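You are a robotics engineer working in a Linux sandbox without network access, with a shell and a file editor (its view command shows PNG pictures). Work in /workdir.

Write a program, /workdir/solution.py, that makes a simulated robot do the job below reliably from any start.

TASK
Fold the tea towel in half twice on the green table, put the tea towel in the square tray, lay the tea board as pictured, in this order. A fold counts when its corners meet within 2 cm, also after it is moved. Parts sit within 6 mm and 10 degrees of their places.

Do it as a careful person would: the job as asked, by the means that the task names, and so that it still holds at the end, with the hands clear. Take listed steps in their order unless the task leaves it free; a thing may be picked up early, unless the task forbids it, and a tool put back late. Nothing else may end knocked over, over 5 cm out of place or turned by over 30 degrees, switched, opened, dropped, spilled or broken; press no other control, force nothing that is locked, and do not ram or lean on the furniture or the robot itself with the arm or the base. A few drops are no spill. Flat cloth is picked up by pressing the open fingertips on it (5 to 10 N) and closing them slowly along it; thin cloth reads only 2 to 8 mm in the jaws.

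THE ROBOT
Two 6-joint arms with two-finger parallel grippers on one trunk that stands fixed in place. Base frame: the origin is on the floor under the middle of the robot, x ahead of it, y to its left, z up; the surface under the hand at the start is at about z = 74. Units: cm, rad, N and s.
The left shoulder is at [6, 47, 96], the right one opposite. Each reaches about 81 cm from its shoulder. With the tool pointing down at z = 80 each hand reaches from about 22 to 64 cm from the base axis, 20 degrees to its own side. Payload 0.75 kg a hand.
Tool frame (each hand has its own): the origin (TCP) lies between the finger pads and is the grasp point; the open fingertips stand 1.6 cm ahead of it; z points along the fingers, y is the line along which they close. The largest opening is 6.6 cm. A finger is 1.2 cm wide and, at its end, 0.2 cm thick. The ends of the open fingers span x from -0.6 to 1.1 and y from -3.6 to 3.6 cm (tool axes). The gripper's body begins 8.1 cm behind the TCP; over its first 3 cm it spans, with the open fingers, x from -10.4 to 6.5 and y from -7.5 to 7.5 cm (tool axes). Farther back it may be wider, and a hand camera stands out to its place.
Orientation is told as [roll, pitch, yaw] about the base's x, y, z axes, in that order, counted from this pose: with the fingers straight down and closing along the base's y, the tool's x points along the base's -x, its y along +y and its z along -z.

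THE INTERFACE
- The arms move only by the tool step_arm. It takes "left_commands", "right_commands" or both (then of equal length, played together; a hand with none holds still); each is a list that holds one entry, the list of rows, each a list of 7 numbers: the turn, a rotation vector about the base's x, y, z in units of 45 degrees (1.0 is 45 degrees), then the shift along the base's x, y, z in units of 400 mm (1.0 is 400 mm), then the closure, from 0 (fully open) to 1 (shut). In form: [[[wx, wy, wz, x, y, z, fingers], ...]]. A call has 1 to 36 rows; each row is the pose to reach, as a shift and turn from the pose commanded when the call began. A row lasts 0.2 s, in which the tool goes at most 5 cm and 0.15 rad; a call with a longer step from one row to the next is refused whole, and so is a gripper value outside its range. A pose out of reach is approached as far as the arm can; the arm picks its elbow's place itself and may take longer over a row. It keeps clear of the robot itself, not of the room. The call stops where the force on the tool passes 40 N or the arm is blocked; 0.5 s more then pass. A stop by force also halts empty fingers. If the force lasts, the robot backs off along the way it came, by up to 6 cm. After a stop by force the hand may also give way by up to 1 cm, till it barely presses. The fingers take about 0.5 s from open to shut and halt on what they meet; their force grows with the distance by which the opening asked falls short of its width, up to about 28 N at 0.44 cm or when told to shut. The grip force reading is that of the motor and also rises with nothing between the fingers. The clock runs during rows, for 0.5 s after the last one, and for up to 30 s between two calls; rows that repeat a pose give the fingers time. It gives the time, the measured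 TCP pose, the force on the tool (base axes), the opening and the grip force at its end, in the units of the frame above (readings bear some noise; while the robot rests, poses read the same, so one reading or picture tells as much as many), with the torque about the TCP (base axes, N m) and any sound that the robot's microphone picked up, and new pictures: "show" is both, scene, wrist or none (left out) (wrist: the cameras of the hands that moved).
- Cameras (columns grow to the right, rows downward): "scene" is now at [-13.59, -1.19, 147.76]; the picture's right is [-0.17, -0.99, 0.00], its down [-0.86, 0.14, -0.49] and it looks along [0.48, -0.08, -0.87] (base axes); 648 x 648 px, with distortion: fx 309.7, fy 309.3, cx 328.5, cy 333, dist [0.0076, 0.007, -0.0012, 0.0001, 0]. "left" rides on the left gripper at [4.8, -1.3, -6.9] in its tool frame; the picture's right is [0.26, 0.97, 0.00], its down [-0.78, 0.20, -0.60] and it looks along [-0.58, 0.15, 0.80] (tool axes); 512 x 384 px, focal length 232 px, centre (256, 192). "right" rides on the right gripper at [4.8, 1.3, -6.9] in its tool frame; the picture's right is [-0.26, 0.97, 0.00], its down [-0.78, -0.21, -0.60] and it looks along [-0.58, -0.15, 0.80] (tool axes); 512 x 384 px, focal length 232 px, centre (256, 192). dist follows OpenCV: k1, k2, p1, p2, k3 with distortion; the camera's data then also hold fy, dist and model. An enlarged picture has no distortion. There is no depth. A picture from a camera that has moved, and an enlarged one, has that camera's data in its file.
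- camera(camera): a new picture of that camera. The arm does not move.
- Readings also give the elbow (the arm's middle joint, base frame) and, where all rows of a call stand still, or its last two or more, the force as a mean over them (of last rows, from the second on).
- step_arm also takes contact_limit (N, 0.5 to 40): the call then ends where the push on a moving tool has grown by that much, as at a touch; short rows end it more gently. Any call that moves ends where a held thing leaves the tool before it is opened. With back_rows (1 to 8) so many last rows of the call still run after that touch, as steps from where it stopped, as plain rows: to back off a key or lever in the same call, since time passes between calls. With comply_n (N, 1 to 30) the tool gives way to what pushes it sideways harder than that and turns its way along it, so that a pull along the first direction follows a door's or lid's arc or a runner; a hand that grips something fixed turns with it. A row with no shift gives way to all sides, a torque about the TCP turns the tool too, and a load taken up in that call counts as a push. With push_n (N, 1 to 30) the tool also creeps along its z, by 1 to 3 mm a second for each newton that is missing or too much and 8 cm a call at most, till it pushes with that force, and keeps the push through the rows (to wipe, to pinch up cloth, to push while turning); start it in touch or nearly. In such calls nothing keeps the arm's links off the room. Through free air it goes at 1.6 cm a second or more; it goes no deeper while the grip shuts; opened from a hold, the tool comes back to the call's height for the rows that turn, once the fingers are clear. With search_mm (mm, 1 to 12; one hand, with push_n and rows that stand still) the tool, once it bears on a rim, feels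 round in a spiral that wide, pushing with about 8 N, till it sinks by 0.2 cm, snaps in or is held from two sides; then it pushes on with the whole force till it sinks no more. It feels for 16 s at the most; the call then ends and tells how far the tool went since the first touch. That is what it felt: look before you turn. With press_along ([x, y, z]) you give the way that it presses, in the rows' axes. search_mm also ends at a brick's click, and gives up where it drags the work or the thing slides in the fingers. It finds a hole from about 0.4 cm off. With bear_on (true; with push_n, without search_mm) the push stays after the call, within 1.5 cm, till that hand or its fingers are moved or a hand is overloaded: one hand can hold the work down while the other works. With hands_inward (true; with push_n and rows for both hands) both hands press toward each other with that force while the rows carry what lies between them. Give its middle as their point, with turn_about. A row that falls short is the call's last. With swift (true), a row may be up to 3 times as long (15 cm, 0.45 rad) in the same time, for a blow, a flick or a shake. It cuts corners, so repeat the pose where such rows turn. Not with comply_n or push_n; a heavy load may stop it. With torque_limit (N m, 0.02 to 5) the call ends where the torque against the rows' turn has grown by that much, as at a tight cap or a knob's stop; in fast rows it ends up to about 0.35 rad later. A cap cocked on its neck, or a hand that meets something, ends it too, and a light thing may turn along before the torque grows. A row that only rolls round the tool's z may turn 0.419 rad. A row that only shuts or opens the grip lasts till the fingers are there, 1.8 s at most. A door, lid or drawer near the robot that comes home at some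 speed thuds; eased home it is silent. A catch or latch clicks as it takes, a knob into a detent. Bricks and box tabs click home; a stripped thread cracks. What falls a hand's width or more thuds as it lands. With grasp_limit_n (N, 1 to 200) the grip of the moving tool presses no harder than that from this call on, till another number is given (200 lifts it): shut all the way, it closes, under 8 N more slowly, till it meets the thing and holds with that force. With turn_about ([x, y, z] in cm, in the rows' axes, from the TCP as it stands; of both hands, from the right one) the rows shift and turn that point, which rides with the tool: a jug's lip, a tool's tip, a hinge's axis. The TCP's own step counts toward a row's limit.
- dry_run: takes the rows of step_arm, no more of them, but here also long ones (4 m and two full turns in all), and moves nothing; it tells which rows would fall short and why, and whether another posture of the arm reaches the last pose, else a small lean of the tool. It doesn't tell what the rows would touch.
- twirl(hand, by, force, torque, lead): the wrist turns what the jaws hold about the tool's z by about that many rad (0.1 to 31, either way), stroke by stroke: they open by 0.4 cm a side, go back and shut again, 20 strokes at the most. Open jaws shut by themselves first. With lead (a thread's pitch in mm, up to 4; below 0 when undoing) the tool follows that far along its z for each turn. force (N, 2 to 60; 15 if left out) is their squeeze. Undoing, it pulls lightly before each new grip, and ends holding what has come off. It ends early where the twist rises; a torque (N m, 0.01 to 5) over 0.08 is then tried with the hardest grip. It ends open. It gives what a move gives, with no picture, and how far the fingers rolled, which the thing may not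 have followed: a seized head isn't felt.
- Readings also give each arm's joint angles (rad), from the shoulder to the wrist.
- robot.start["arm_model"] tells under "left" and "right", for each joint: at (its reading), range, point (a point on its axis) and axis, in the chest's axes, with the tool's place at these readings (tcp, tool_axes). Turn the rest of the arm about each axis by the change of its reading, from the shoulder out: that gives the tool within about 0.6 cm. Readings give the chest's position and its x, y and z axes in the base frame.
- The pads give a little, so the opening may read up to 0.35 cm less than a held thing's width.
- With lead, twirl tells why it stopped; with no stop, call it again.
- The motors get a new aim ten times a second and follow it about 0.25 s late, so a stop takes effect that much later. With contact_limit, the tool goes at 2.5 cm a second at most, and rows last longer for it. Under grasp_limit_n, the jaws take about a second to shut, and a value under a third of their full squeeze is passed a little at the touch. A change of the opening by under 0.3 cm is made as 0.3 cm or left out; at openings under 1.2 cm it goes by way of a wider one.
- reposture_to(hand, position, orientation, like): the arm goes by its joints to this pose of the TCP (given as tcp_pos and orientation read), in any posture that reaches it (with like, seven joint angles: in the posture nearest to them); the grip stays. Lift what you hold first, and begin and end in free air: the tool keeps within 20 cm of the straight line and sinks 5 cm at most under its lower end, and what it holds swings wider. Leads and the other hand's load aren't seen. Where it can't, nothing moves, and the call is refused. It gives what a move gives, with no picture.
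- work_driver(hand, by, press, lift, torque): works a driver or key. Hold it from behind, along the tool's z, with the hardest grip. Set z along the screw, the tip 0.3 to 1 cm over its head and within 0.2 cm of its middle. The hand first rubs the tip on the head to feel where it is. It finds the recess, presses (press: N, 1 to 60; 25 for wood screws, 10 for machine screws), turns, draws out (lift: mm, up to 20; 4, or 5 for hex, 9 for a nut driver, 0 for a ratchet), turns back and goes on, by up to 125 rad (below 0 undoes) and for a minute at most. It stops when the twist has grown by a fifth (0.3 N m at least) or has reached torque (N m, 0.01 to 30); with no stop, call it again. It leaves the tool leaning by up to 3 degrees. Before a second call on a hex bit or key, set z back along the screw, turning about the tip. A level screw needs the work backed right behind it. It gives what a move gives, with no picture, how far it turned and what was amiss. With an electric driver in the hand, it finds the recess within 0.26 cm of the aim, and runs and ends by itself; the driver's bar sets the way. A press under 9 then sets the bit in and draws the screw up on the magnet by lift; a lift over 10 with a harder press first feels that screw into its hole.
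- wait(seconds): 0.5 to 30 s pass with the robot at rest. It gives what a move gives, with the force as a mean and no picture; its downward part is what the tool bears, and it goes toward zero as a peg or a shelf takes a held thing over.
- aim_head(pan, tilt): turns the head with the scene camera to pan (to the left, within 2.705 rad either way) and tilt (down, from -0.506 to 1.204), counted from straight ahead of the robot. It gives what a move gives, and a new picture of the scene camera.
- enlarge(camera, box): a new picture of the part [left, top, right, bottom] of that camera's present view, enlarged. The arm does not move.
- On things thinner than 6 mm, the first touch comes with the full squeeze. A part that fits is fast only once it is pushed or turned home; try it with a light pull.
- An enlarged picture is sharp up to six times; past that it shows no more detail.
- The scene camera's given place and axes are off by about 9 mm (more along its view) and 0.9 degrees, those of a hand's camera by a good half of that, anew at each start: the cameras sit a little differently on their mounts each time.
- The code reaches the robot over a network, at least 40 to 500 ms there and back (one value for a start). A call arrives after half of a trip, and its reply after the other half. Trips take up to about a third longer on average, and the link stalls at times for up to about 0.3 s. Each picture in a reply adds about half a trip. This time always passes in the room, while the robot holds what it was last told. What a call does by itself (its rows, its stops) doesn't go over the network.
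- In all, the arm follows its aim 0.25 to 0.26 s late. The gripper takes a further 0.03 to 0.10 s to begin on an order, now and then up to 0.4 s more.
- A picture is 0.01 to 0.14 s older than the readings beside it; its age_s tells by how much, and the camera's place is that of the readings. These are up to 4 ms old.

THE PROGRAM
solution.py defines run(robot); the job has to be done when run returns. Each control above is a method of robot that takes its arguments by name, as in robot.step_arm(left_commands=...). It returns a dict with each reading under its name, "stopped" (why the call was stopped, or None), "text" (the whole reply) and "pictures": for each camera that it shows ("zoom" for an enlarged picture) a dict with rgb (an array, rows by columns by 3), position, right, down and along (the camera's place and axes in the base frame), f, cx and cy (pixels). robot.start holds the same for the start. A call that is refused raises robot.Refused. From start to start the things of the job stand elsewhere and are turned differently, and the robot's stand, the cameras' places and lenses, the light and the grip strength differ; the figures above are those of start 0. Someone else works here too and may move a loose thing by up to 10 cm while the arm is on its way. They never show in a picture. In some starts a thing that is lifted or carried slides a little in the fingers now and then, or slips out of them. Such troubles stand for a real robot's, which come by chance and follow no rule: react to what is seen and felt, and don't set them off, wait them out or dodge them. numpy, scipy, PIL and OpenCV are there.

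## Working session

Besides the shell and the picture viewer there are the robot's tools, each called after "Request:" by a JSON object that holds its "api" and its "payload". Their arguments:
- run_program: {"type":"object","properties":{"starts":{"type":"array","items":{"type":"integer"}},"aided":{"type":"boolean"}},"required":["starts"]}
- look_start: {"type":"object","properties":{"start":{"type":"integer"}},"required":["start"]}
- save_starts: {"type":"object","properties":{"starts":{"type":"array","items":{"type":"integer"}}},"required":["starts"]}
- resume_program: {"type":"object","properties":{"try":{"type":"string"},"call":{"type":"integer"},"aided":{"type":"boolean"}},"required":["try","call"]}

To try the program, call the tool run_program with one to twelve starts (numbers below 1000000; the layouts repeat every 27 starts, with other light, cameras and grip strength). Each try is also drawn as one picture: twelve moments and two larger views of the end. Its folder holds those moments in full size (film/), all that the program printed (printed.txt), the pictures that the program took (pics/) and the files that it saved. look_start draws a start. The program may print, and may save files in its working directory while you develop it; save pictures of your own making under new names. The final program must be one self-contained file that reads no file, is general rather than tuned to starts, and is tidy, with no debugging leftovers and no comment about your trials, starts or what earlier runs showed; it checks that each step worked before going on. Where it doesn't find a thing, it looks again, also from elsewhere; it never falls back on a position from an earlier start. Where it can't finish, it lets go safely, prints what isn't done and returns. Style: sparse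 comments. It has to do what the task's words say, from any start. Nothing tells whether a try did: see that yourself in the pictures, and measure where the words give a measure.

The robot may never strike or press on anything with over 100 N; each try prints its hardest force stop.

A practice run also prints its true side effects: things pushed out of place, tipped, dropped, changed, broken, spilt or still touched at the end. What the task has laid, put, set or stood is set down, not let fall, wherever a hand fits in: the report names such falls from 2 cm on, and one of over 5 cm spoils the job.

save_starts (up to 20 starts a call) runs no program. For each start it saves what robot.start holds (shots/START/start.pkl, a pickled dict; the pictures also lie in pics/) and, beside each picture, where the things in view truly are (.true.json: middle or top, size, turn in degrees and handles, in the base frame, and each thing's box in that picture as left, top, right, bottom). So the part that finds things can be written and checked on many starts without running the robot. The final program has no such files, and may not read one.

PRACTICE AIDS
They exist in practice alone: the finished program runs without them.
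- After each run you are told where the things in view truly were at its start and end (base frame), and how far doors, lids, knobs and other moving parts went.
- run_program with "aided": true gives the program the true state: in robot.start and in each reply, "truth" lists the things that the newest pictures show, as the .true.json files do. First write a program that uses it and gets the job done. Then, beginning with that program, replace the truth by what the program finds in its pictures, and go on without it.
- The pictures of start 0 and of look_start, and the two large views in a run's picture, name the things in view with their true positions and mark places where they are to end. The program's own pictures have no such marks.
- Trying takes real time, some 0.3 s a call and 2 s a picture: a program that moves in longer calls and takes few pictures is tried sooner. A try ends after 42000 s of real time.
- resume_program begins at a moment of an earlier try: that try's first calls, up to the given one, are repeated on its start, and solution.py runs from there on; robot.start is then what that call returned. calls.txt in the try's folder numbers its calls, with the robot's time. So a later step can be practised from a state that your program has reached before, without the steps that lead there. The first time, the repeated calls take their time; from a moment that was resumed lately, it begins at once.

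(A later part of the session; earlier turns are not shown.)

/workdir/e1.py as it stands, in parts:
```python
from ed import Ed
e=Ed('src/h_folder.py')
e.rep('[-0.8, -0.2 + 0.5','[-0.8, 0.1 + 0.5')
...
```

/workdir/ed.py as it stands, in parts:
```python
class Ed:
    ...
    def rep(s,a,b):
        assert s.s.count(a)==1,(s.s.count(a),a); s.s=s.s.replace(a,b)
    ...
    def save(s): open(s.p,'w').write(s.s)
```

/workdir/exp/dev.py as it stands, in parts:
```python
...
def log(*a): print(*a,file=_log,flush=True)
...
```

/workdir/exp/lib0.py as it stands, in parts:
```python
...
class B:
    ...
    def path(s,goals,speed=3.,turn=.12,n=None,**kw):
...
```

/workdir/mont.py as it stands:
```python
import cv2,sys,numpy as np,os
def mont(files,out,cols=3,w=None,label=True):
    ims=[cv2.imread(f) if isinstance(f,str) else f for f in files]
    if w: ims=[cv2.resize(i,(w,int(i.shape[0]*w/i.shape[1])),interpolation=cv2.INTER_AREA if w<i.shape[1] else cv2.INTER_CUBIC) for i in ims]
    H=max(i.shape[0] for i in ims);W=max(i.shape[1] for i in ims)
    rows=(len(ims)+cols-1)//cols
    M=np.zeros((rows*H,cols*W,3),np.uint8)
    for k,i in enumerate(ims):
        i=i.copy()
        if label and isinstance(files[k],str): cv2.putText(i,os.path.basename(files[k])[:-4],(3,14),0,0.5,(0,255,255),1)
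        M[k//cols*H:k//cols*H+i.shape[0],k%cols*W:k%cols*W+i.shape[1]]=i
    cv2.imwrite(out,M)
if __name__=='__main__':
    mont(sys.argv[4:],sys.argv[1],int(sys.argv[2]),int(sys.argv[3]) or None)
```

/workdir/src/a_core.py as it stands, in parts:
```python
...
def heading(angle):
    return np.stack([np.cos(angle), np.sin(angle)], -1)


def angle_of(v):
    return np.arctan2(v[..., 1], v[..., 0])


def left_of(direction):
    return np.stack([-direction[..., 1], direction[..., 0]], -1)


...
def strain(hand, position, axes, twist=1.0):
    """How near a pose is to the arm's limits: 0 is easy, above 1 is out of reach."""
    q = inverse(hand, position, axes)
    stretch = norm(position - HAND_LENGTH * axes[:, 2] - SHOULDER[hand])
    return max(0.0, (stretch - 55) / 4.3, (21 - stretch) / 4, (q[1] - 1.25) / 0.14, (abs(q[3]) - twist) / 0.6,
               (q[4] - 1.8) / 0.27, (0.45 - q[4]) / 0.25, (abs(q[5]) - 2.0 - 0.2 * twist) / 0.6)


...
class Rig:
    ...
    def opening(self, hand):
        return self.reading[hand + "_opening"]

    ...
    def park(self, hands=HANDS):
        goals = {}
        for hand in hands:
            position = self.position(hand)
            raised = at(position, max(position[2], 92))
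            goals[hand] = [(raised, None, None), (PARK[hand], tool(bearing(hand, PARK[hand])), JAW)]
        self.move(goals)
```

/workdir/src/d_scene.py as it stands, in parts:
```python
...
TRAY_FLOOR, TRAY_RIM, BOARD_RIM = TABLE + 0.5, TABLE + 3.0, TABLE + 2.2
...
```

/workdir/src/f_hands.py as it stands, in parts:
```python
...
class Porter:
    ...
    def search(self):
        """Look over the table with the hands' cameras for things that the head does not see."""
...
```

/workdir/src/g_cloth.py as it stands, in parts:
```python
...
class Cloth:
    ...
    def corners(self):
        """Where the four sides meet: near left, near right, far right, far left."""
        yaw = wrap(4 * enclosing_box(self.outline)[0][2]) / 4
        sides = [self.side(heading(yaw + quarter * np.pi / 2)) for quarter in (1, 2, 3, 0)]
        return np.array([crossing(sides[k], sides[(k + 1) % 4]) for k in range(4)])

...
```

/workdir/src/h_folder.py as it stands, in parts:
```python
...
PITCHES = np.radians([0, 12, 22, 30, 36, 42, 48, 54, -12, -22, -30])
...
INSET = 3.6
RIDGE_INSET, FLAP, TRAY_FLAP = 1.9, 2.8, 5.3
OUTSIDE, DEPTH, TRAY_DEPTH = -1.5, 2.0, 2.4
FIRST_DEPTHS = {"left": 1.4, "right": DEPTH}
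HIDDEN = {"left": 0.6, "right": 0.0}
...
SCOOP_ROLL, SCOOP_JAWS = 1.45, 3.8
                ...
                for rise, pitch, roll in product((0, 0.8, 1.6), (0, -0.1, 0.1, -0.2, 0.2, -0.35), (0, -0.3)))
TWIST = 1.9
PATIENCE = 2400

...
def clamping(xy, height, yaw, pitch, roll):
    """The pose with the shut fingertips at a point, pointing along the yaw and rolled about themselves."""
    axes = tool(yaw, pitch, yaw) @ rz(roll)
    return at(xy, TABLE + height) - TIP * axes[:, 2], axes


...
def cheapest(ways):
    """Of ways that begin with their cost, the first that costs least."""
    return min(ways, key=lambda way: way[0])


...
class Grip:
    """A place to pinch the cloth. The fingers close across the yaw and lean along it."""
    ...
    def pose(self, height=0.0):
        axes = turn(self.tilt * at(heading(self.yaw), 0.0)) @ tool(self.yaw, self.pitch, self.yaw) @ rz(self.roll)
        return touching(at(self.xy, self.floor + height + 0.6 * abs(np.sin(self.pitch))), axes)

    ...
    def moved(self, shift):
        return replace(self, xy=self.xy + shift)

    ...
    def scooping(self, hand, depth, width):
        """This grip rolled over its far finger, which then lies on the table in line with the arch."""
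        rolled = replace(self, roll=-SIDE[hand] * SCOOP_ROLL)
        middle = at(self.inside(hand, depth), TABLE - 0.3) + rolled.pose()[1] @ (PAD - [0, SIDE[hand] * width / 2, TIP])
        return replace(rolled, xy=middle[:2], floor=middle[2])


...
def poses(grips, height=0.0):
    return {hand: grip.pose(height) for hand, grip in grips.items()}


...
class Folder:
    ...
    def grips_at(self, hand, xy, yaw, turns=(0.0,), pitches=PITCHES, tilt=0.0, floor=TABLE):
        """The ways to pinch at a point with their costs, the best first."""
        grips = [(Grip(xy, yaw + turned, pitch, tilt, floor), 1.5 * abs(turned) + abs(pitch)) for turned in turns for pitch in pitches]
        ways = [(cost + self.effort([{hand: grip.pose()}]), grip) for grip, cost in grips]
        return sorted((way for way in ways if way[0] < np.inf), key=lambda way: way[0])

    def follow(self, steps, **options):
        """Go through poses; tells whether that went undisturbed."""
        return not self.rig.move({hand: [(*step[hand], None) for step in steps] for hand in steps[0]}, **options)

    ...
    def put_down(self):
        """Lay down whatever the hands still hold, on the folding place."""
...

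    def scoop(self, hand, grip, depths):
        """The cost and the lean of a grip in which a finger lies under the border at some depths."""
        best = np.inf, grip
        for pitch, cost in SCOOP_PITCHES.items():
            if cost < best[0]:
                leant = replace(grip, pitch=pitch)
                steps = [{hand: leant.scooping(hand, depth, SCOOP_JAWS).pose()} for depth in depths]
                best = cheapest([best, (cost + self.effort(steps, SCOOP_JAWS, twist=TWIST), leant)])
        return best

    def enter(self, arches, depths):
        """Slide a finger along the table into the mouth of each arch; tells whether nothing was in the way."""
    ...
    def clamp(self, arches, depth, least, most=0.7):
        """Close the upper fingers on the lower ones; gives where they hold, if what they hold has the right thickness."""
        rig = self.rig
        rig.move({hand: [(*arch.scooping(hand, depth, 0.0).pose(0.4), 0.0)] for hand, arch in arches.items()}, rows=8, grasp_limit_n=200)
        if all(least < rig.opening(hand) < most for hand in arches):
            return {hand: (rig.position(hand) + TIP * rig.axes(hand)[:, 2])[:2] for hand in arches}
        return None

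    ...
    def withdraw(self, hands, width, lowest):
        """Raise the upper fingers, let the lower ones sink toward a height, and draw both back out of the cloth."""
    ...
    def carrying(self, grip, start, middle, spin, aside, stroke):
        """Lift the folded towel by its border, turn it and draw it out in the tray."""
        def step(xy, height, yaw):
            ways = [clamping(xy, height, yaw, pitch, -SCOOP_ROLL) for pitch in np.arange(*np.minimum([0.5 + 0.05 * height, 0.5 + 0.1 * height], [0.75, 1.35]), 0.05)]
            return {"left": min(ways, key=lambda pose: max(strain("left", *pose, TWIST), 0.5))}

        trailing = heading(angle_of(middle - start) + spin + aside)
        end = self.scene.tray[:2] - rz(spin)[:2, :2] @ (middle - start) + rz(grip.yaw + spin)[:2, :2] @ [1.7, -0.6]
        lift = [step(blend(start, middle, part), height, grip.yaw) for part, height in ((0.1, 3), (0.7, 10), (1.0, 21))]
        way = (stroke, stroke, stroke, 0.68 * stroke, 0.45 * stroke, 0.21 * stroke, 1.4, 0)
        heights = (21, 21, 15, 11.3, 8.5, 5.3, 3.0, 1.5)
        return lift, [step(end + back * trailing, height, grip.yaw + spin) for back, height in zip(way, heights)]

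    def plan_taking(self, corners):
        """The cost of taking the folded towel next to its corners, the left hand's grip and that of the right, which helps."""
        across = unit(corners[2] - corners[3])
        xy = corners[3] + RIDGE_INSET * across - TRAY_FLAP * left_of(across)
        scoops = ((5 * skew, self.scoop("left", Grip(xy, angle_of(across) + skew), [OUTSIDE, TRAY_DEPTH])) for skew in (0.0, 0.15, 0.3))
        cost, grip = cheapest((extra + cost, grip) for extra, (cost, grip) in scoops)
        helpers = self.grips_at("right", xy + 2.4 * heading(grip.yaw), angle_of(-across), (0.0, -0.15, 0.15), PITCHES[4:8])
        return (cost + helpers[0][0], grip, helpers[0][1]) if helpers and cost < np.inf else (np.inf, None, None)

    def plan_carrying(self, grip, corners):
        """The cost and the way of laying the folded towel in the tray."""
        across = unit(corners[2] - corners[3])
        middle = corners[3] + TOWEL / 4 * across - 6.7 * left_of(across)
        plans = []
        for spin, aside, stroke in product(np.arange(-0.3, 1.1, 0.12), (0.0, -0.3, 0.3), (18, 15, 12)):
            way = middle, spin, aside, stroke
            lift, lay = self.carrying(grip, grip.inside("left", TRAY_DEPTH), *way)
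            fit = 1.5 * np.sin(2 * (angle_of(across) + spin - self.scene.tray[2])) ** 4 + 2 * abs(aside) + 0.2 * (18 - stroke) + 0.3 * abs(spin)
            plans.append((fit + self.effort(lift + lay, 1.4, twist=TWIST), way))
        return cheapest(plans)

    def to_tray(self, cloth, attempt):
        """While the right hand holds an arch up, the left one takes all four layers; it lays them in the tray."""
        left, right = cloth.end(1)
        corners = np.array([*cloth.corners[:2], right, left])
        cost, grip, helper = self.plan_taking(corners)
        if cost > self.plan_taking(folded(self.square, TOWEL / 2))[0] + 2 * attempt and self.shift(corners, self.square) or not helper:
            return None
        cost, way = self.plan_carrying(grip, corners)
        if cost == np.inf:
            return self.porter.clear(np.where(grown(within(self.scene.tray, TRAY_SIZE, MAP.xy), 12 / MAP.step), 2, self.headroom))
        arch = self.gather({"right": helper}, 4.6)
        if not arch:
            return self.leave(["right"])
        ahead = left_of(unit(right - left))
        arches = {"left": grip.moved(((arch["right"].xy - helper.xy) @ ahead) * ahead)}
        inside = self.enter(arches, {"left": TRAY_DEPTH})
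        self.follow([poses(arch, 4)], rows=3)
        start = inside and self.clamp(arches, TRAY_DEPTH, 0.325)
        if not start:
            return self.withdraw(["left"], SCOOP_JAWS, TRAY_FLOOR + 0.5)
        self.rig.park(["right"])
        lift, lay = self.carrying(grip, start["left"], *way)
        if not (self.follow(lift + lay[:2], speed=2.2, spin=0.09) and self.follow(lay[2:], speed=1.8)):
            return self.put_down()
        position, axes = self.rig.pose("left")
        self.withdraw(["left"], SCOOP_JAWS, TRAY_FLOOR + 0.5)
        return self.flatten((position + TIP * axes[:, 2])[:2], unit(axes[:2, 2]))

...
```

View /workdir/pics/a.png

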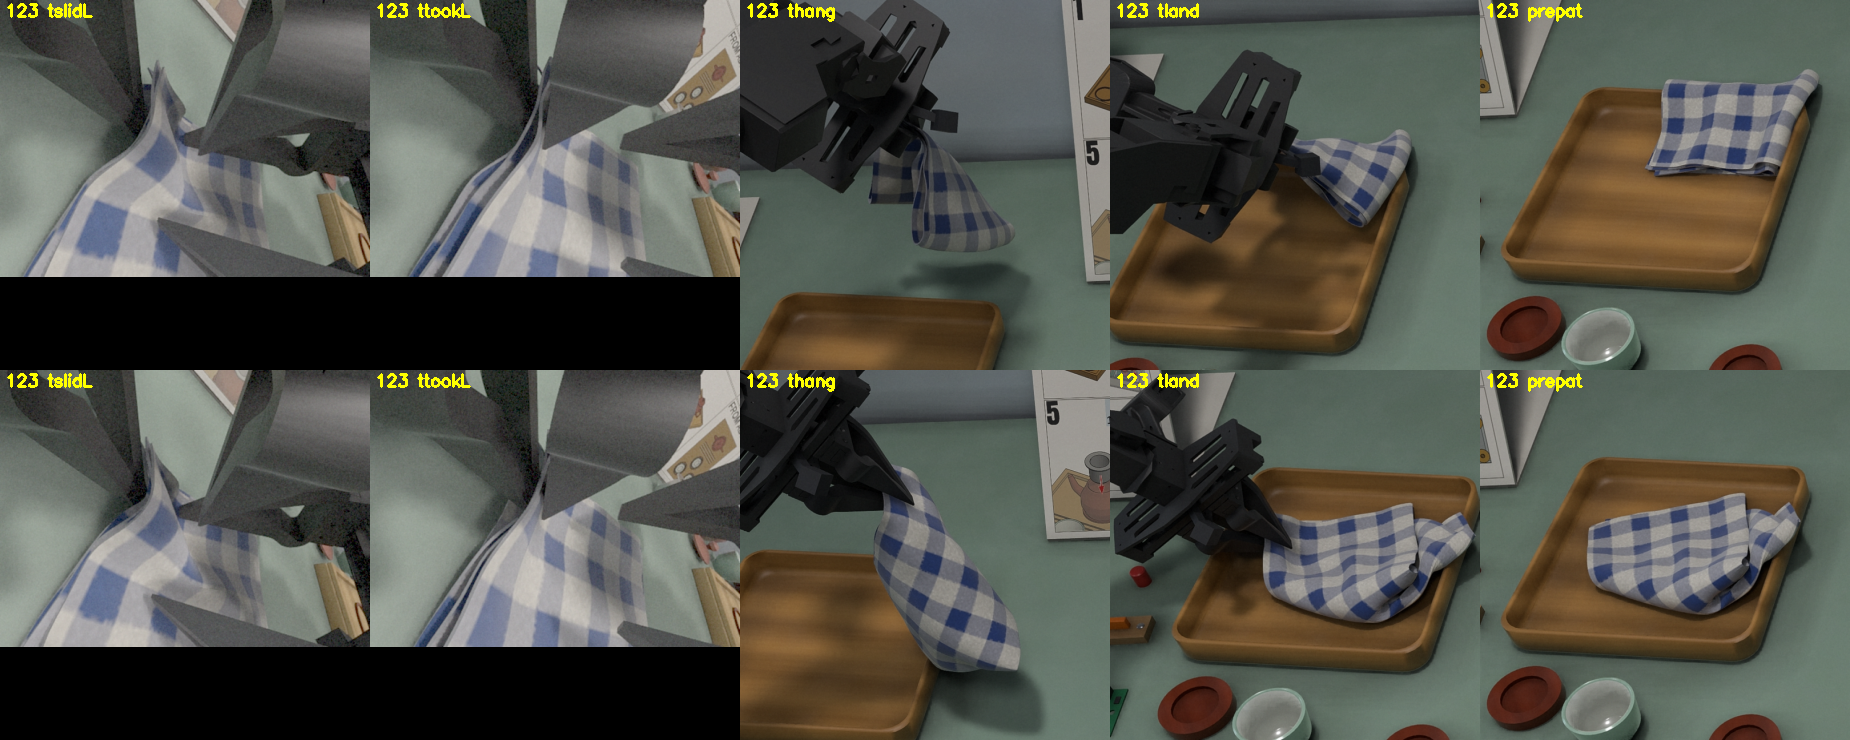

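```bash
cd /workdir && python - <<'E'
import glob,re,cv2,numpy as np,os
from mont import mont
for d in sorted(glob.glob('runs/0[7-9]*_start*')):
    if not os.path.exists(d+'/log.txt'): continue
    L=[l for l in open(d+'/log.txt') if re.search(r'@ t(took|land|hang)|>>> tray stage',l)]
    if L: print(d[5:],' '.join((l.split()[1][1:]+' '+l.split()[3]) if '@' in l else '=> '+' '.join(l.split()[3:5])+' |' for l in L))
ims=[]
for s in (121,126):
    fs=sorted(glob.glob(f'runs/089_start{s}/s*_t[it]*L.png'))
    for f in fs:
        im=cv2.imread(f); im=np.uint8(255*(im[::-1,::-1]/255)**.5); im=cv2.resize(im,(310,232),interpolation=cv2.INTER_AREA); cv2.putText(im,f'{s} '+os.path.basename(f)[:-4],(5,16),0,.55,(0,255,255),2); ims.append(im)
mont(ims,'pics/a.png',6)
E
```

```text
077_start41 took 0.37 hang 0.37 land 0.37
078_start40 took 0.49 land 0.46 => 3 0.7 |
078_start42 took 0.43 land 0.4 => 0 16.3 |
080_start100 took 0.39 land 0.39 => 3 2.3 |
080_start101 took 0.4 land 0.4 => 0 2.9 |
080_start106 took 0.37 land 0.37 => 3 1.4 |
080_start107 took 0.49 land 0.39 => 0 2.0 |
080_start81 took 0.41 land 0.41 => 0 3.5 |
080_start82 => 2 1.0 | took 0.46 land 0.46 => 3 0.7 |
080_start84 took 0.46 land 0.38 => 0 1.2 |
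080_start86 => 2 1.4 | took 0.47 land 0.47 => 3 1.4 |
080_start99 => 2 1.4 | took 0.44 land 0.44 => 0 7.4 |
083_start54 took 0.35 land 0.35 => 3 0.8 | took 0.37 land 0.37 => 0 1.9 |
083_start61 took 0.51 land 0.44 => 0 4.9 |
083_start71 took 0.46 land 0.46 => 0 2.5 |
083_start74 took 0.38 land 0.36 => 0 22.1 |
087_start55 took 0.95 => 2 1.2 |
088_start108 took 0.43 land 0.43 => 3 1.4 |
088_start110 took 0.42 land 0.4 => 3 1.7 |
088_start111 took 0.46 land 0.35 => 0 1.6 |
088_start112 took 0.44 land 0.44 => 0 1.6 |
088_start116 took 0.35 land 0.35 => 3 1.5 |
088_start117 took 0.47 land 0.45 => 3 1.4 |
088_start118 took 0.43 land 0.39 => 3 1.9 |
089_start120 took 0.55 land 0.47 => 3 3.3 |
089_start121 took 0.83 => 2 0.7 | took 0.86 => 2 0.8 | took 0.43 land 0.4 => 3 5.7 |
089_start122 took 0.4 land 0.38 => 3 0.9 |
089_start123 took 0.49 land 0.39 => 3 6.3 |
089_start126 => 2 1.8 | took 0.84 => 2 1.2 | took 1.08 => 2 1.2 | took 0.56 land 0.36 => 3 1.2 |
089_start127 took 0.45 land 0.38
089_start130 took 0.4 land 0.38 => 3 5.0 |
090_start123 took 0.49 hang 0.39 land 0.39 => 3 1.1 |
091_start123 took 0.47 hang 0.39 land 0.39 => 0 1.6 |
092_start123 took 0.36 hang 0.31 land 0.34 => 0 18.9 |
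```

View /workdir/pics/a.png

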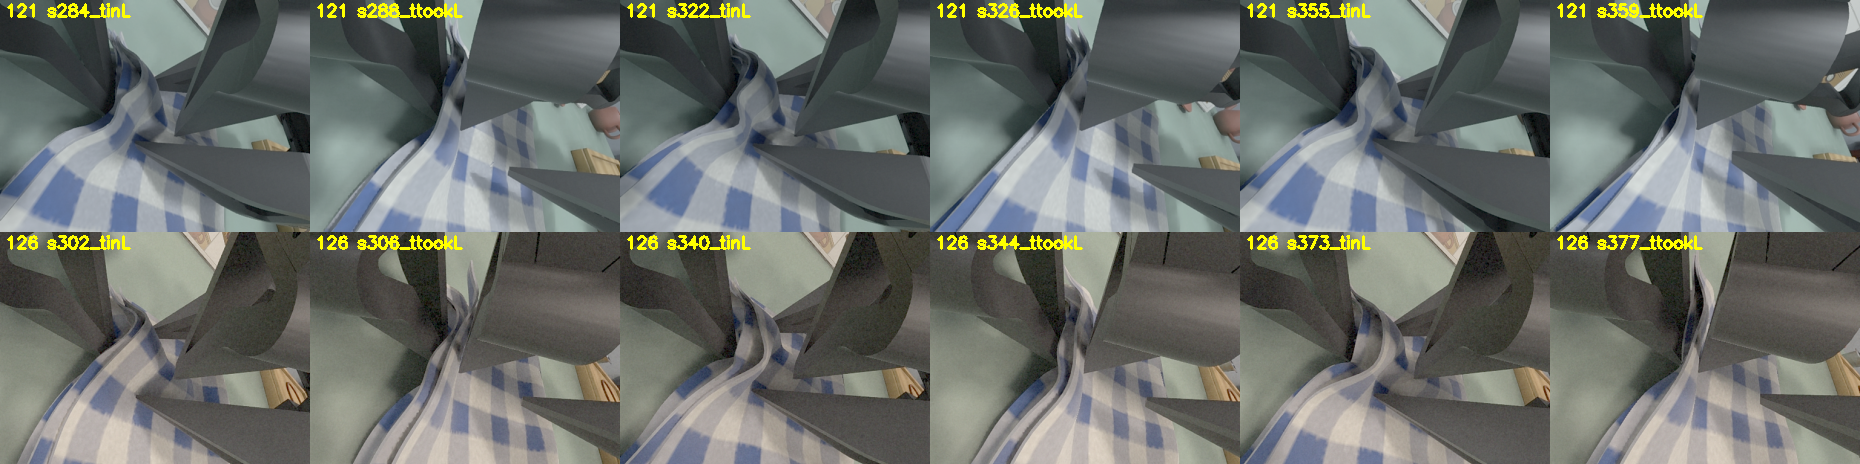

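```bash
cd /workdir && cat ed.py && python - <<'E'
from ed import Ed
e=Ed('src/h_folder.py')
e.rep("RIDGE_INSET, FLAP, TRAY_FLAP = 1.9, 2.8, 5.3\nOUTSIDE, DEPTH, TRAY_DEPTH = -1.5, 2.0, 2.4\n",
      "RIDGE_INSET, FLAP, TRAY_FLAP, TRAY_RUN = 1.9, 2.8, 3.3, 1.4\nOUTSIDE, DEPTH, TRAY_DEPTH = -1.5, 2.0, 2.2\n")
e.rep('''    def scoop(self, hand, grip, depths):
        """The cost and the lean of a grip in which a finger lies under the border at some depths."""''',
'''    def scoop(self, hand, grip, depths, aside=np.zeros(2)):
        """The cost and the lean of a grip in which a finger lies under the border at some depths; it may enter aside."""''')
e.rep("steps = [{hand: leant.scooping(hand, depth, SCOOP_JAWS).pose()} for depth in depths]",
      "steps = [{hand: leant.moved((depth < 0) * aside).scooping(hand, depth, SCOOP_JAWS).pose()} for depth in depths]")
e.rep('''            ways = [clamping(xy, height, yaw, pitch, -SCOOP_ROLL) for pitch in np.arange(*np.minimum([0.5 + 0.05 * height, 0.5 + 0.1 * height], [0.75, 1.35]), 0.05)]
            return {"left": min(ways, key=lambda pose: max(strain("left", *pose, TWIST), 0.5))}
''','''            pitches = np.arange(min(0.5 + 0.05 * height, 0.75), min(0.5 + 0.1 * height, 1.35), 0.05)
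            ways = [clamping(xy, height, yaw, pitch, np.interp(height, [3, 10], [0, 0.5]) - SCOOP_ROLL) for pitch in pitches]
            return {"left": min(ways, key=lambda pose: max(strain("left", *pose, TWIST), 0.5))}
''')
e.rep('"""Lift the folded towel by its border, turn it and draw it out in the tray."""','"""Lift the folded towel with its corners uppermost, turn it and draw it out in the tray."""')
e.rep("@ [1.7, -0.6]","@ [1.5, -0.8]")
e.rep("heights = (21, 21, 15, 11.3, 8.5, 5.3, 3.0, 1.5)","heights = (21, 21, 16, 12, 8.8, 5.3, 3.0, 1.5)")
e.rep('''        xy = corners[3] + RIDGE_INSET * across - TRAY_FLAP * left_of(across)
        scoops = ((5 * skew, self.scoop("left", Grip(xy, angle_of(across) + skew), [OUTSIDE, TRAY_DEPTH])) for skew in (0.0, 0.15, 0.3))
        cost, grip = cheapest((extra + cost, grip) for extra, (cost, grip) in scoops)
        helpers = self.grips_at("right", xy + 2.4 * heading(grip.yaw), angle_of(-across), (0.0, -0.15, 0.15), PITCHES[4:8])
''','''        xy, aside = corners[3] + RIDGE_INSET * across - TRAY_FLAP * left_of(across), -TRAY_RUN * left_of(across)
        scoops = ((5 * skew, self.scoop("left", Grip(xy, angle_of(across) + skew), [OUTSIDE, TRAY_DEPTH], aside)) for skew in (0.0, 0.15, 0.3))
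        cost, grip = cheapest((extra + cost, grip) for extra, (cost, grip) in scoops)
        helpers = self.grips_at("right", xy + aside + 2.4 * heading(grip.yaw), angle_of(-across), (0.0, -0.15, 0.15), PITCHES[4:8])
''')
e.rep("np.arange(-0.3, 1.1, 0.12), (0.0, -0.3, 0.3), (18, 15, 12))","np.arange(-0.3, 1.55, 0.12), (0.0, -0.3, 0.3), (18, 15, 12))")
e.rep("angle_of(across) + spin - self.scene.tray[2]","angle_of(across) + spin - 0.15 - self.scene.tray[2]")
e.rep('''        arches = {"left": grip.moved(((arch["right"].xy - helper.xy) @ ahead) * ahead)}
        inside = self.enter(arches, {"left": TRAY_DEPTH})
        self.follow([poses(arch, 4)], rows=3)
        start = inside and self.clamp(arches, TRAY_DEPTH, 0.325)
        if not start:
            return self.withdraw(["left"], SCOOP_JAWS, TRAY_FLOOR + 0.5)
        self.rig.park(["right"])
        lift, lay = self.carrying(grip, start["left"], *way)
        if not (self.follow(lift + lay[:2], speed=2.2, spin=0.09) and self.follow(lay[2:], speed=1.8)):
            return self.put_down()
        position, axes = self.rig.pose("left")
''','''        entry = grip.moved(((arch["right"].xy - helper.xy) @ ahead - TRAY_RUN) * ahead)
        inside = (self.enter({"left": entry}, {"left": TRAY_DEPTH - 0.4})
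                  and self.follow([{"left": grip.scooping("left", TRAY_DEPTH, SCOOP_JAWS).pose(0.3)}], rows=4))
        self.follow([poses(arch, 4)], rows=3)
        start = inside and self.clamp({"left": grip}, TRAY_DEPTH, FOUR_LAYERS)
        if start:
            self.rig.park(["right"])
            lift, lay = self.carrying(grip, start["left"], *way)
        if not (start and self.follow(lift[:1], speed=1.5) and self.rig.opening("left") > FOUR_LAYERS):
            return self.withdraw(["left"], SCOOP_JAWS, TRAY_FLOOR + 0.5)
        if not (self.follow(lift[1:] + lay[:2], speed=2.2, spin=0.09) and self.follow(lay[2:], speed=1.8)):
            return self.put_down()
        position, axes = self.rig.pose("left")
''')
e.rep("TWIST = 1.9\n","FOUR_LAYERS = 0.325\nTWIST = 1.9\n")
e.save()
E
cat all27.py; cat all27c.txt | cut -c1-200
```

```text
class Ed:
    def __init__(s,p): s.p=p; s.s=open(p).read()
    def rep(s,a,b):
        assert s.s.count(a)==1,(s.s.count(a),a); s.s=s.s.replace(a,b)
    def block(s,start,end,new):
        i=s.s.index(start); j=s.s.index(end,i) if end else len(s.s); s.s=s.s[:i]+new+s.s[j:]
    def save(s): open(s.p,'w').write(s.s)
from fake import *
import sys
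from multiprocessing import Pool
class FlatCloth:
    def __init__(s,c): s.c=c
    def middle_line(s): return [s.c+[0,TOWEL/2],s.c-[0,TOWEL/2]],np.array([0,-1.])
def one(s):
    t0=time.time(); S=fake_scene(s); P=Porter(None,S); S.survey=lambda:None; out=[]
    def carry(t,p,pl): out.append(f'{t.kind.name[-3:]}:{pl.hand[0]}{np.degrees(pl.lean):.0f}'); t.foot=p.foot; return True
    P.carry=carry; old=[(t,t.foot.copy()) for t in S.loose]
    try: F=Folder(None,S,P)
    except Trouble as e: return f'{s} {e}',np.zeros((160,315,3),np.uint8)
    t1=time.time(); P.clear(F.headroom); F.map_room(); left=[t.kind.name for t in P.in_the_way(F.headroom)]
    c,pg=F.plan_turning(folded(F.strip,TOWEL)); around=[F.plan_turning(folded(F.strip+d,TOWEL))[0] for d in ([0,1.2],[0,-1.2],[1.2,0],[-1.2,0])]
    c2,g,hp=F.plan_taking(folded(F.square,TOWEL/2)); c3=F.plan_taking(folded(F.strip+[7.1,0],TOWEL/2))[0]; c4,way=F.plan_carrying(g,folded(F.square,TOWEL/2))
    t2=time.time(); hv=[F.plan_halving(FlatCloth(F.place),far) for far in ('right',)]
    txt=f'{s:2d} pl{F.place} strip{F.strip} turn {c:.1f} {np.round(around,0)} '+('' and ' '.join(f'{h[0]}[g{p.gather.pitch} e{p.entry.pitch} {p.end.pitch} sk{p.entry.yaw+SIDE[h]*np.pi/2:.2f},{p.end.yaw+SIDE[h]*np.pi/2:.2f} t{p.steps[6,1:]}]' for h,p in pg.items()) if pg else '')
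    txt+=f' sq{F.square-F.strip-[7.125,0]} take {c2:.1f}/{c3:.1f} p{g.pitch} carry {c4:.1f} {np.array(way[1:])} halve '+' '.join(f'{h[0]:.1f} {h[2] and (h[2][0]-at(F.strip,0.),h[2][2:])}' for h in hv)+f' moves {len(out)} {"LEFT "+str(left) if left else ""} t{t1-t0:.0f},{t2-t1:.0f},{time.time()-t2:.0f}'
    F.slide=lambda g,sh: out.append([round(x.pitch,1) for x in g.values()])
    if hv[0][2]:
        st=hv[0][2][0]; c=on_board(st,folded(np.zeros(2),TOWEL)); k=F.plan_turning(c)[0]; txt+=f' | there {k:.1f} shift {F.shift(c,F.strip)} {out[-1]}'
    txt+=f' sqshift {F.shift(folded(F.strip+[7.1,0],TOWEL/2),F.square)} {out[-1]} flat {F.shift(folded(F.place,TOWEL)+[[0,7],[0,-7],[0,-7],[0,7]],F.place-[4,0])}'
    h=S.heights(towel=0); im=np.zeros(MAP.shape+(3,),np.uint8); im[S.ground]=(170,210,170); im[S.ground&(F.headroom<4)]=(210,230,190); im[S.ground&(F.headroom<1.15)]=(240,245,215)
    im[within(at(F.strip,0.),np.array([TOWEL,TOWEL/2]),MAP.xy)]=(190,190,255); im[within(at(F.square,0.),np.array([TOWEL/2,TOWEL/2]),MAP.xy)]=(140,140,255); im[h>TABLE]=np.stack([np.clip(160-(h-TABLE)*25,0,255)]*3,-1)[h>TABLE]
    im=np.ascontiguousarray(im[::-1,::-1]); px=lambda p:(MAP.shape[1]-1-int(MAP.index(p)[1]),MAP.shape[0]-1-int(MAP.index(p)[0]))
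    for t,o in old:
        if norm(t.foot-o)>1: cv2.line(im,px(o),px(t.foot),(255,0,0),1)
    im=np.ascontiguousarray(im[25:]); cv2.putText(im,str(s),(4,16),0,.5,(255,255,255),1)
    return txt,im
if __name__=='__main__':
    cv2.setNumThreads(1); L=[int(a) for a in sys.argv[1:]] or range(27); ims=[]
    with Pool(2) as p:
        for txt,im in p.imap(one,L): print(txt,flush=True); ims.append(im)
    while len(ims)%4: ims.append(0*ims[0])
    save('pics/a.png',np.vstack([np.hstack(ims[i:i+4]) for i in range(0,len(ims),4)]))
 0 pl[44.  -4.4] strip[41.65  0.1 ] turn 0.6 [1. 1. 2. 1.]  sq[-3. -3.] take 0.7/5.8 p0.7 carry 0.1 [-0.06  0.   18.  ] halve 4.1 (array([ 0. , -1.5,  0. ]), (0.15, 0.6)) moves 5  t3,4,5 | there 1.5 s
 1 pl[ 44.  -12.8] strip[40.4  -7.05] turn 2.3 [2. 3. 3. 2.]  sq[-9.  0.] take 0.7/inf p0.7 carry 0.3 [ 0.18  0.   18.  ] halve 6.2 (array([ 3.  , -3.  , -0.25]), (0.15, 0.2)) moves 4  t5,4,4 | there 
 2 pl[43.6  0. ] strip[41.65 -0.5 ] turn 0.7 [1. 1. 1. 1.]  sq[0. 0.] take 1.1/1.1 p0.7 carry 0.1 [ 0.06  0.   18.  ] halve 2.8 (array([0., 0., 0.]), (0.15, 0.6)) moves 4  t2,4,2 | there 0.7 shift Fal
 3 pl[44.  0.] strip[41.65 -0.5 ] turn 0.7 [1. 1. 1. 1.]  sq[0. 0.] take 1.0/1.0 p0.75 carry 0.5 [ 0.42  0.   18.  ] halve 2.8 (array([0., 0., 0.]), (0.15, 0.6)) moves 5  t2,5,2 | there 0.7 shift Fals
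 4 pl[44.   7.6] strip[40.2  4.6] turn 1.2 [2. 1. 1. 1.]  sq[-3. -3.] take 0.7/1.6 p0.75 carry 0.0 [ 0.06  0.   18.  ] halve 6.0 (array([ 0., -3.,  0.]), (0.15, 0.2)) moves 5  t6,4,5 | there 4.4 shift
 5 pl[ 43.6 -15.6] strip[40.4  -9.85] turn 2.8 [3. 3. 3. 3.]  sq[-6.  0.] take 0.7/inf p0.7 carry 0.4 [ 0.06  0.   18.  ] halve 6.2 (array([ 3.  , -1.5 , -0.25]), (0.15, 0.2)) moves 4  t5,4,4 | there 
 6 pl[44.  -4.8] strip[40.2 -2.8] turn 0.7 [1. 2. 2. 1.]  sq[-3. -3.] take 0.7/0.8 p0.7 carry 0.2 [ 0.06  0.   18.  ] halve 4.0 (array([0., 0., 0.]), (0.15, 0.2)) moves 5  t5,4,8 | there 0.7 shift Fal
 7 pl[48.4 -0.4] strip[41.45 -0.9 ] turn 2.3 [3. 2. 2. 2.]  sq[0. 0.] take 1.2/1.2 p0.65 carry 0.2 [-0.06  0.   18.  ] halve 3.4 (array([0., 0., 0.]), (0.15, 0.2)) moves 4  t9,4,5 | there 2.3 shift Fa
 8 pl[44.  -6.4] strip[41.65 -3.15] turn 0.8 [1. 1. 2. 1.]  sq[-3. -3.] take 0.7/4.1 p0.7 carry 0.3 [-0.06  0.   18.  ] halve 4.2 (array([0., 0., 0.]), (0.15, 0.2)) moves 5  t3,5,6 | there 0.8 shift F
 9 pl[44. -4.] strip[41.65 -5.75] turn 1.0 [2. 1. 1. 1.]  sq[-3.  0.] take 0.7/1.0 p0.7 carry 0.2 [-0.06  0.   18.  ] halve 3.6 (array([0., 0., 0.]), (0.15, 0.2)) moves 4  t3,4,7 | there 1.0 shift Fal
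10 pl[43.6 -4. ] strip[41.65 -0.75] turn 1.5 [1. 2. 2. 1.]  sq[-3. -3.] take 0.7/3.3 p0.7 carry 0.1 [-0.06  0.   18.  ] halve 3.9 (array([ 0. , -1.5,  0. ]), (0.15, 0.6)) moves 5  t3,4,5 | there 2.3 s
11 pl[44.  -8.4] strip[40.4 -3.9] turn 0.7 [1. 1. 2. 1.]  sq[-3. -3.] take 0.7/3.9 p0.7 carry 0.3 [-0.06  0.   18.  ] halve 5.6 (array([ 6. , -3. , -0.5]), (0.15, 0.6)) moves 6  t4,5,5 | there inf shi
12 pl[44.  -0.8] strip[41.65 -2.55] turn 0.7 [1. 1. 1. 1.]  sq[0. 0.] take 0.9/0.9 p0.7 carry 0.3 [-0.06  0.   18.  ] halve 2.4 (array([0., 0., 0.]), (0.15, 0.6)) moves 3  t2,3,1 | there 0.7 shift Fal
13 pl[43.6 -1.2] strip[41.65  0.8 ] turn 1.3 [1. 2. 2. 1.]  sq[-3. -3.] take 0.7/1.3 p0.7 carry 0.3 [ 0.3  0.  18. ] halve 2.9 (array([0., 0., 0.]), (0.15, 0.6)) moves 4  t3,4,2 | there 1.3 shift Fals
14 pl[43.6  0. ] strip[41.65 -0.5 ] turn 0.7 [1. 1. 1. 1.]  sq[0. 0.] take 1.0/1.0 p0.75 carry 0.1 [ 0.06  0.   18.  ] halve 2.8 (array([0., 0., 0.]), (0.15, 0.6)) moves 3  t2,3,2 | there 0.7 shift Fa
15 pl[44.  0.] strip[41.65 -0.5 ] turn 0.7 [1. 1. 1. 1.]  sq[0. 0.] take 1.0/1.0 p0.75 carry 0.1 [-0.06  0.   18.  ] halve 2.8 (array([0., 0., 0.]), (0.15, 0.6)) moves 5  t2,5,2 | there 0.7 shift Fals
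16 pl[44.  -9.6] strip[40.4 -5.1] turn 0.9 [1. 2. 2. 1.]  sq[-3. -3.] take 0.7/2.1 p0.7 carry 0.3 [-0.06  0.   18.  ] halve 5.5 (array([ 6. , -1.5, -0.5]), (0.15, 0.6)) moves 5  t4,4,5 | there inf shi
17 pl[43.6 -6.4] strip[41.65 -3.15] turn 0.8 [1. 1. 2. 1.]  sq[-3. -3.] take 0.7/4.1 p0.7 carry 0.4 [-0.06  0.   18.  ] halve 5.0 (array([ 1.5, -1.5,  0. ]), (0.15, 0.6)) moves 4  t3,4,6 | there 2.6 s
18 pl[ 43.6 -14.4] strip[40.4  -8.65] turn 2.7 [2. 3. 4. 2.]  sq[-9.  0.] take 0.7/inf p0.7 carry 0.3 [-0.06  0.   18.  ] halve 6.2 (array([ 3.  , -1.5 , -0.25]), (0.15, 0.2)) moves 4  t5,4,3 | there 
19 pl[44.  -7.6] strip[41.65 -8.1 ] turn 1.4 [2. 2. 2. 1.]  sq[-3.  0.] take 0.8/1.8 p0.7 carry 0.3 [-0.18  0.   18.  ] halve 4.8 (array([0., 0., 0.]), (0.15, 0.2)) moves 4  t3,3,8 | there 1.4 shift F
20 pl[48.4 -7.6] strip[45.2  -1.85] turn 1.1 [2. 1. 2. 1.]  sq[-6.  0.] take 0.7/inf p0.7 carry 0.4 [ 0.18  0.   18.  ] halve 5.1 (array([ 1.5, -1.5, -0.5]), (0.15, 0.6)) moves 4  t4,3,4 | there inf s
21 pl[44.  -3.6] strip[41.65 -0.35] turn 0.6 [1. 1. 1. 1.]  sq[0. 0.] take 1.0/1.0 p0.75 carry 0.1 [ 0.06  0.   18.  ] halve 2.7 (array([0., 0., 0.]), (0.15, 0.6)) moves 4  t2,4,2 | there 0.6 shift Fa
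22 pl[ 44.  -11.2] strip[41.65 -5.45] turn 1.0 [1. 1. 2. 1.]  sq[-3.  0.] take 0.6/0.9 p0.75 carry 2.1 [ 0.42 -0.3  18.  ] halve 5.4 (array([ 4.5,  0. , -0.5]), (0.15, 0.6)) moves 3  t4,3,6 | there in
23 pl[ 43.6 -20.8] strip[ 39.15 -15.05] turn 4.3 [5. 5. 5. 5.]  sq[-9.  3.] take 0.7/inf p0.75 carry 1.0 [ 0.18 -0.3  18.  ] halve inf None moves 4  t4,4,0 sqshift False cup:r0 flat False
24 pl[ 44.  -15.2] strip[41.65 -9.45] turn 2.9 [3. 3. 4. 3.]  sq[-9.  0.] take 0.6/inf p0.75 carry 0.4 [ 0.06  0.   18.  ] halve 6.6 (array([ 3. , -4.5, -0.5]), (0.15, 0.2)) moves 6  t5,6,3 | there in
25 pl[44.  -6.4] strip[41.65 -8.15] turn 1.4 [2. 2. 2. 1.]  sq[-3.  0.] take 0.7/1.9 p0.75 carry 0.3 [-0.06  0.   18.  ] halve 4.9 (array([0., 0., 0.]), (0.15, 0.2)) moves 5  t3,4,9 | there 1.4 shift 
26 pl[43.6  0. ] strip[41.65 -0.5 ] turn 0.7 [1. 1. 1. 1.]  sq[0. 0.] take 1.0/1.0 p0.75 carry 0.1 [ 0.06  0.   18.  ] halve 2.8 (array([0., 0., 0.]), (0.15, 0.6)) moves 4  t2,4,2 | there 0.7 shift Fa
```

```bash
cd /workdir && grep -vE "STATE|adjust" runs/089_start131/log.txt | cut -c1-210 | tail -42
```

```text
#158-158 t=246.7 rt=1316 fold_once  -> False
LAYERS [3, 0, 1, 2]
#163 t=248.4 rt=1329 SNAP [[32.8, -1.6, 0.2], [26.7, -28.6, 0.2], [52.9, -34.6, 0.1], [59.3, -7.2, 0.1]] top 75.5
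   area 0.94
   @ stage 0 A(32.8,-1.6,z0.2) T(59.3,-7.2,z0.1) U(52.9,-34.6,z0.1) B(26.7,-28.6,z0.2) [14.  13.5 12.9 12.7] 1.0 0.8 ev 0.64 corners [[33.6, -1.6], [26.4, -28.9], [53.6, -33.9], [59.9, -7.5]]
>>> fold1 stage 0 27.1 T-A [26.5 -5.6] U-B [26.2 -6. ]
#169 t=252.7 rt=1346 SNAP [[32.8, -1.6, 0.2], [26.7, -28.6, 0.2], [52.9, -34.6, 0.1], [59.3, -7.2, 0.1]] top 75.5
   area 0.94
#170-170 t=255.6 rt=1349 lies_flat  1.00 -> False
#170-170 t=255.6 rt=1349 shift [[ 33.61  -1.6 ]
 [ 26.34 -28.91]
 [ 53.59 -33.87]
 [ 59.91  -7.5 ]] [ 43.6 -20.8] 3.00 -> False
   slide [('left', array([33.72, -3.75]), np.float64(0.21), array([-1.96,  0.39])), ('right', array([57.26, -8.46]), np.float64(0.52), array([ 1.96, -0.39]))]
#170-177 t=270.9 rt=1429 smooth  {} -> True
#182 t=272.0 rt=1441 SNAP [[32.7, -1.3, 0.2], [26.8, -28.7, 0.2], [53.1, -34.6, 0.1], [60.0, -6.9, 0.1]] top 75.4
   area 0.95
#183-183 t=274.8 rt=1444 lies_flat  1.00 -> True
#183-183 t=274.8 rt=1444 lies_flat  1.35 -> True
>>> flat after 1 t 274.8
   slide [('left', array([34.12, -4.01]), np.float64(0.21), array([-0.62,  1.  ])), ('right', array([ 51.45, -31.8 ]), np.float64(0.0), array([ 0.62, -1.  ]))]
#195 t=289.0 rt=1521 SNAP [[32.4, -0.5, 0.2], [26.7, -28.5, 0.2], [54.3, -34.9, 0.1], [59.5, -6.8, 0.1]] top 75.3
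   area 0.98
#183-196 t=291.9 rt=1525 iron  (0,2) 0.90 0.40 -> 
   slide [('left', array([46.27, -8.24]), np.float64(0.84), array([1.1 , 1.13])), ('right', array([ 30.14, -24.93]), np.float64(0.0), array([-1.1 , -1.13]))]
#208 t=306.9 rt=1607 SNAP [[32.9, -0.7, 0.2], [26.7, -28.1, 0.2], [54.0, -34.3, 0.1], [59.3, -6.2, 0.1]] top 75.5
   area 0.96
#196-209 t=309.9 rt=1610 iron  (3,1) -1.00 1.00 -> 
   before [27.0, 28.0, 28.1, 28.6, 39.3, 39.7]
   halving right inf None
   halving left inf None
#209-209 t=309.9 rt=1610 shift [[ 33.61  -0.4 ]
 [ 26.42 -28.26]
 [ 54.14 -33.85]
 [ 59.58  -7.69]] [ 39.65 -20.8 ] -> False
#209-209 t=309.9 rt=1610 fold_once  -> False
LAYERS [3, 0, 1, 2]
#214 t=311.5 rt=1624 SNAP [[32.9, -0.7, 0.2], [26.7, -28.1, 0.2], [54.0, -34.3, 0.1], [59.3, -6.2, 0.1]] top 75.5
   area 0.96
   @ stage 0 A(32.9,-0.7,z0.2) T(59.3,-6.2,z0.1) U(54.0,-34.3,z0.1) B(26.7,-28.1,z0.2) [14.5 14.  12.5 12.7] 1.3 0.6 ev 0.75 corners [[33.6, -0.4], [26.4, -28.2], [54.1, -33.9], [59.6, -7.7]]
>>> fold1 stage 0 28.0 T-A [26.4 -5.5] U-B [27.3 -6.2]
>>> enough
```

```bash
cd /workdir && cat fake.py; grep -n "def folding_place" -B2 -A22 src/d_scene.py; grep -n "FOLDING_SIZE" src/*.py | head -3; time python all27.py 23 5 18 24 | cut -c1-330; python -c "
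import cv2;im=cv2.imread('pics/a.png');cv2.imwrite('pics/a.png',cv2.resize(im,None,fx=1.5,fy=1.5,interpolation=0))"; ls runs/089_start131 | head -30
```

```text
from L import *
from plans import things
import time,os
KN={'cup stand':STAND,'celadon cup':CUP,'small clay pot':POT,'steel infuser':INFUSER,'clay lid':LID}
def fake_scene(s):
    T=things(s); S=Scene.__new__(Scene); S.loose=[]; S.laid=[]; S.clutter=np.full(MAP.shape,TABLE)
    for t in T:
        n=t['name']; c=t.get('centre',t.get('top')); pl=np.array([c[0],c[1],np.radians(t.get('yaw',0))])
        if n in KN: S.loose.append(Thing(KN[n],at(c,TABLE),pl[2] if 'pot' in n else 0.))
        elif n=="basket": S.tray=pl+eval(os.environ.get("TRAY","[0,0,0]"))
        elif 'tea board' in n: S.board=pl
        elif n=='green table': S.ground=within(pl,np.array(t['size'])+[0,2.5],MAP.xy); tab=c
        elif 'towel' in n:
            S.towel=fill_hull(np.zeros(MAP.shape,np.uint8),np.stack(MAP.index(np.array(t['corners']+t['own_corners'])),-1)[:,::-1])>0
    S.clutter[(MAP.xy[...,0]>tab[0]+14)&(MAP.xy[...,1]>tab[1]-44)&(MAP.xy[...,1]<tab[1]-2)]=TABLE+30
    S.clutter[(MAP.xy[...,1]>tab[1]+23)]=TABLE+2
    return S
def goals(b):
    G=[Thing(STAND,at(on_board(b,r),DECK)) for r in STAND_RINGS]; G.sort(key=lambda g:g.foot[1])
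    G+=[Thing(CUP,g.foot+.8*UP) for g in G]; p=at(on_board(b,POT_RING),DECK)
    return G+[Thing(POT,p,b[2]),Thing(INFUSER,p+2.25*UP),Thing(LID,p+5.3*UP)]
if __name__=='__main__':
  for s in range(27):
    t0=time.time(); S=fake_scene(s); S.towel[:]=False; P=Porter(None,S); out=[]
    for g in goals(S.board):
        c=[t for t in S.loose if t.kind is g.kind]
        if not c: out.append('MISSING'); continue
        t=min(c,key=lambda t:norm(t.foot-g.foot)); o=''
        for k in range(4):
            stop,pl=P.next_leg(t,g) or (None,None)
            if stop is None: o+='FAIL'; break
            r=carry_route(S,t,stop,pl); o+=f"{pl.hand[0]}{np.degrees(pl.lean):.0f}"; t.foot,t.yaw=stop.foot,stop.yaw
            if stop is g: break
        S.loose.remove(t); S.laid.append(t); out.append(g.kind.name[-3:]+':'+o)
    print(s,' '.join(out),round(time.time()-t0),flush=True)
166-        return heights
167-
168:    def folding_place(self):
169-        """The middle of the patch of table that suits both hands best and needs the least clearing."""
170-        window = tuple(int(side / MAP.step) | 1 for side in FOLDING_SIZE[::-1])
171-        blocked = (self.heights(self.loose, towel=0) > TABLE) | ~self.ground
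172-        cost = 300 * (1 - cv2.blur(np.float32(~blocked), window, borderType=cv2.BORDER_CONSTANT))
173-        cost += 0.2 * np.abs(MAP.xy[..., 0] - 44) + 0.1 * np.abs(MAP.xy[..., 1])
174-        for thing in self.loose:
175-            cost += 0.5 * within(at(thing.foot, 0.0), FOLDING_SIZE + 2 * thing.kind.span, MAP.xy)
176-        return MAP.peak(-cv2.GaussianBlur(cost, (0, 0), 1.5))
177-
178-
179-def body_heights(thing):
180-    radii, heights = np.array(thing.kind.outline[::-1]).T
181-    widest = np.argmax(radii) + 1
182-    distance = norm(MAP.xy - thing.foot[:2])
183-    return (thing.foot[2] + np.interp(distance, radii[:widest], heights[:widest])) * (distance < radii.max())
184-
185-
186-def limb_heights(thing):
187-    limbs = thing.kind is POT and within(np.append(thing.foot[:2], thing.yaw), np.array([13.0, 1.2]), MAP.xy)
188-    return (thing.foot[2] + 5.3) * limbs * np.ones(MAP.shape)
src/d_scene.py:8:FOLDING_SIZE = np.array([36.0, 33.0])
src/d_scene.py:170:        window = tuple(int(side / MAP.step) | 1 for side in FOLDING_SIZE[::-1])
src/d_scene.py:175:            cost += 0.5 * within(at(thing.foot, 0.0), FOLDING_SIZE + 2 * thing.kind.span, MAP.xy)
23 pl[ 43.6 -20.8] strip[ 39.15 -15.05] turn 4.3 [5. 5. 5. 5.]  sq[-9.  3.] take 0.7/inf p0.75 carry 0.5 [ 0.3  0.  18. ] halve inf None moves 4  t4,4,0 sqshift False cup:r0 flat True
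 5 pl[ 43.6 -15.6] strip[40.4  -9.85] turn 2.8 [3. 3. 3. 3.]  sq[-9.  0.] take 0.7/inf p0.7 carry 0.4 [ 0.3  0.  18. ] halve 6.2 (array([ 3.  , -1.5 , -0.25]), (0.15, 0.2)) moves 4  t5,4,4 | there inf shift True [np.float64(0.4), np.float64(0.4)] sqshift False [np.float64(0.4), np.float64(0.4)] flat True
18 pl[ 43.6 -14.4] strip[40.4  -8.65] turn 2.7 [2. 3. 4. 2.]  sq[-9.  0.] take 0.7/inf p0.7 carry 0.2 [ 0.06  0.   18.  ] halve 6.2 (array([ 3.  , -1.5 , -0.25]), (0.15, 0.2)) moves 4  t5,4,4 | there inf shift True [np.float64(0.4), np.float64(0.4)] sqshift False [np.float64(0.4), np.float64(0.4)] flat True
24 pl[ 44.  -15.2] strip[41.65 -9.45] turn 2.9 [3. 3. 4. 3.]  sq[-9.  0.] take 0.7/inf p0.7 carry 0.2 [ 0.18  0.   18.  ] halve 6.6 (array([ 3. , -4.5, -0.5]), (0.15, 0.2)) moves 6  t5,6,3 | there inf shift True [np.float64(0.4), np.float64(0.4)] sqshift False [np.float64(0.4), np.float64(0.4)] flat True
calib.pkl
calls.txt
film.png
log.txt
printed.txt
s092.pkl
s092.png
s105.pkl
s105.png
s131.pkl
s131.png
s144.pkl
s144.png
s157.pkl
s157.png
s163.pkl
s163.png
s169.pkl
s169.png
s182.pkl
s182.png
s195.pkl
s195.png
s208.pkl
s208.png
s214.pkl
s214.png
solution.py
st093.pkl
st106.pkl
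real	0m27.812s
user	0m49.011s
sys	0m0.420s
```

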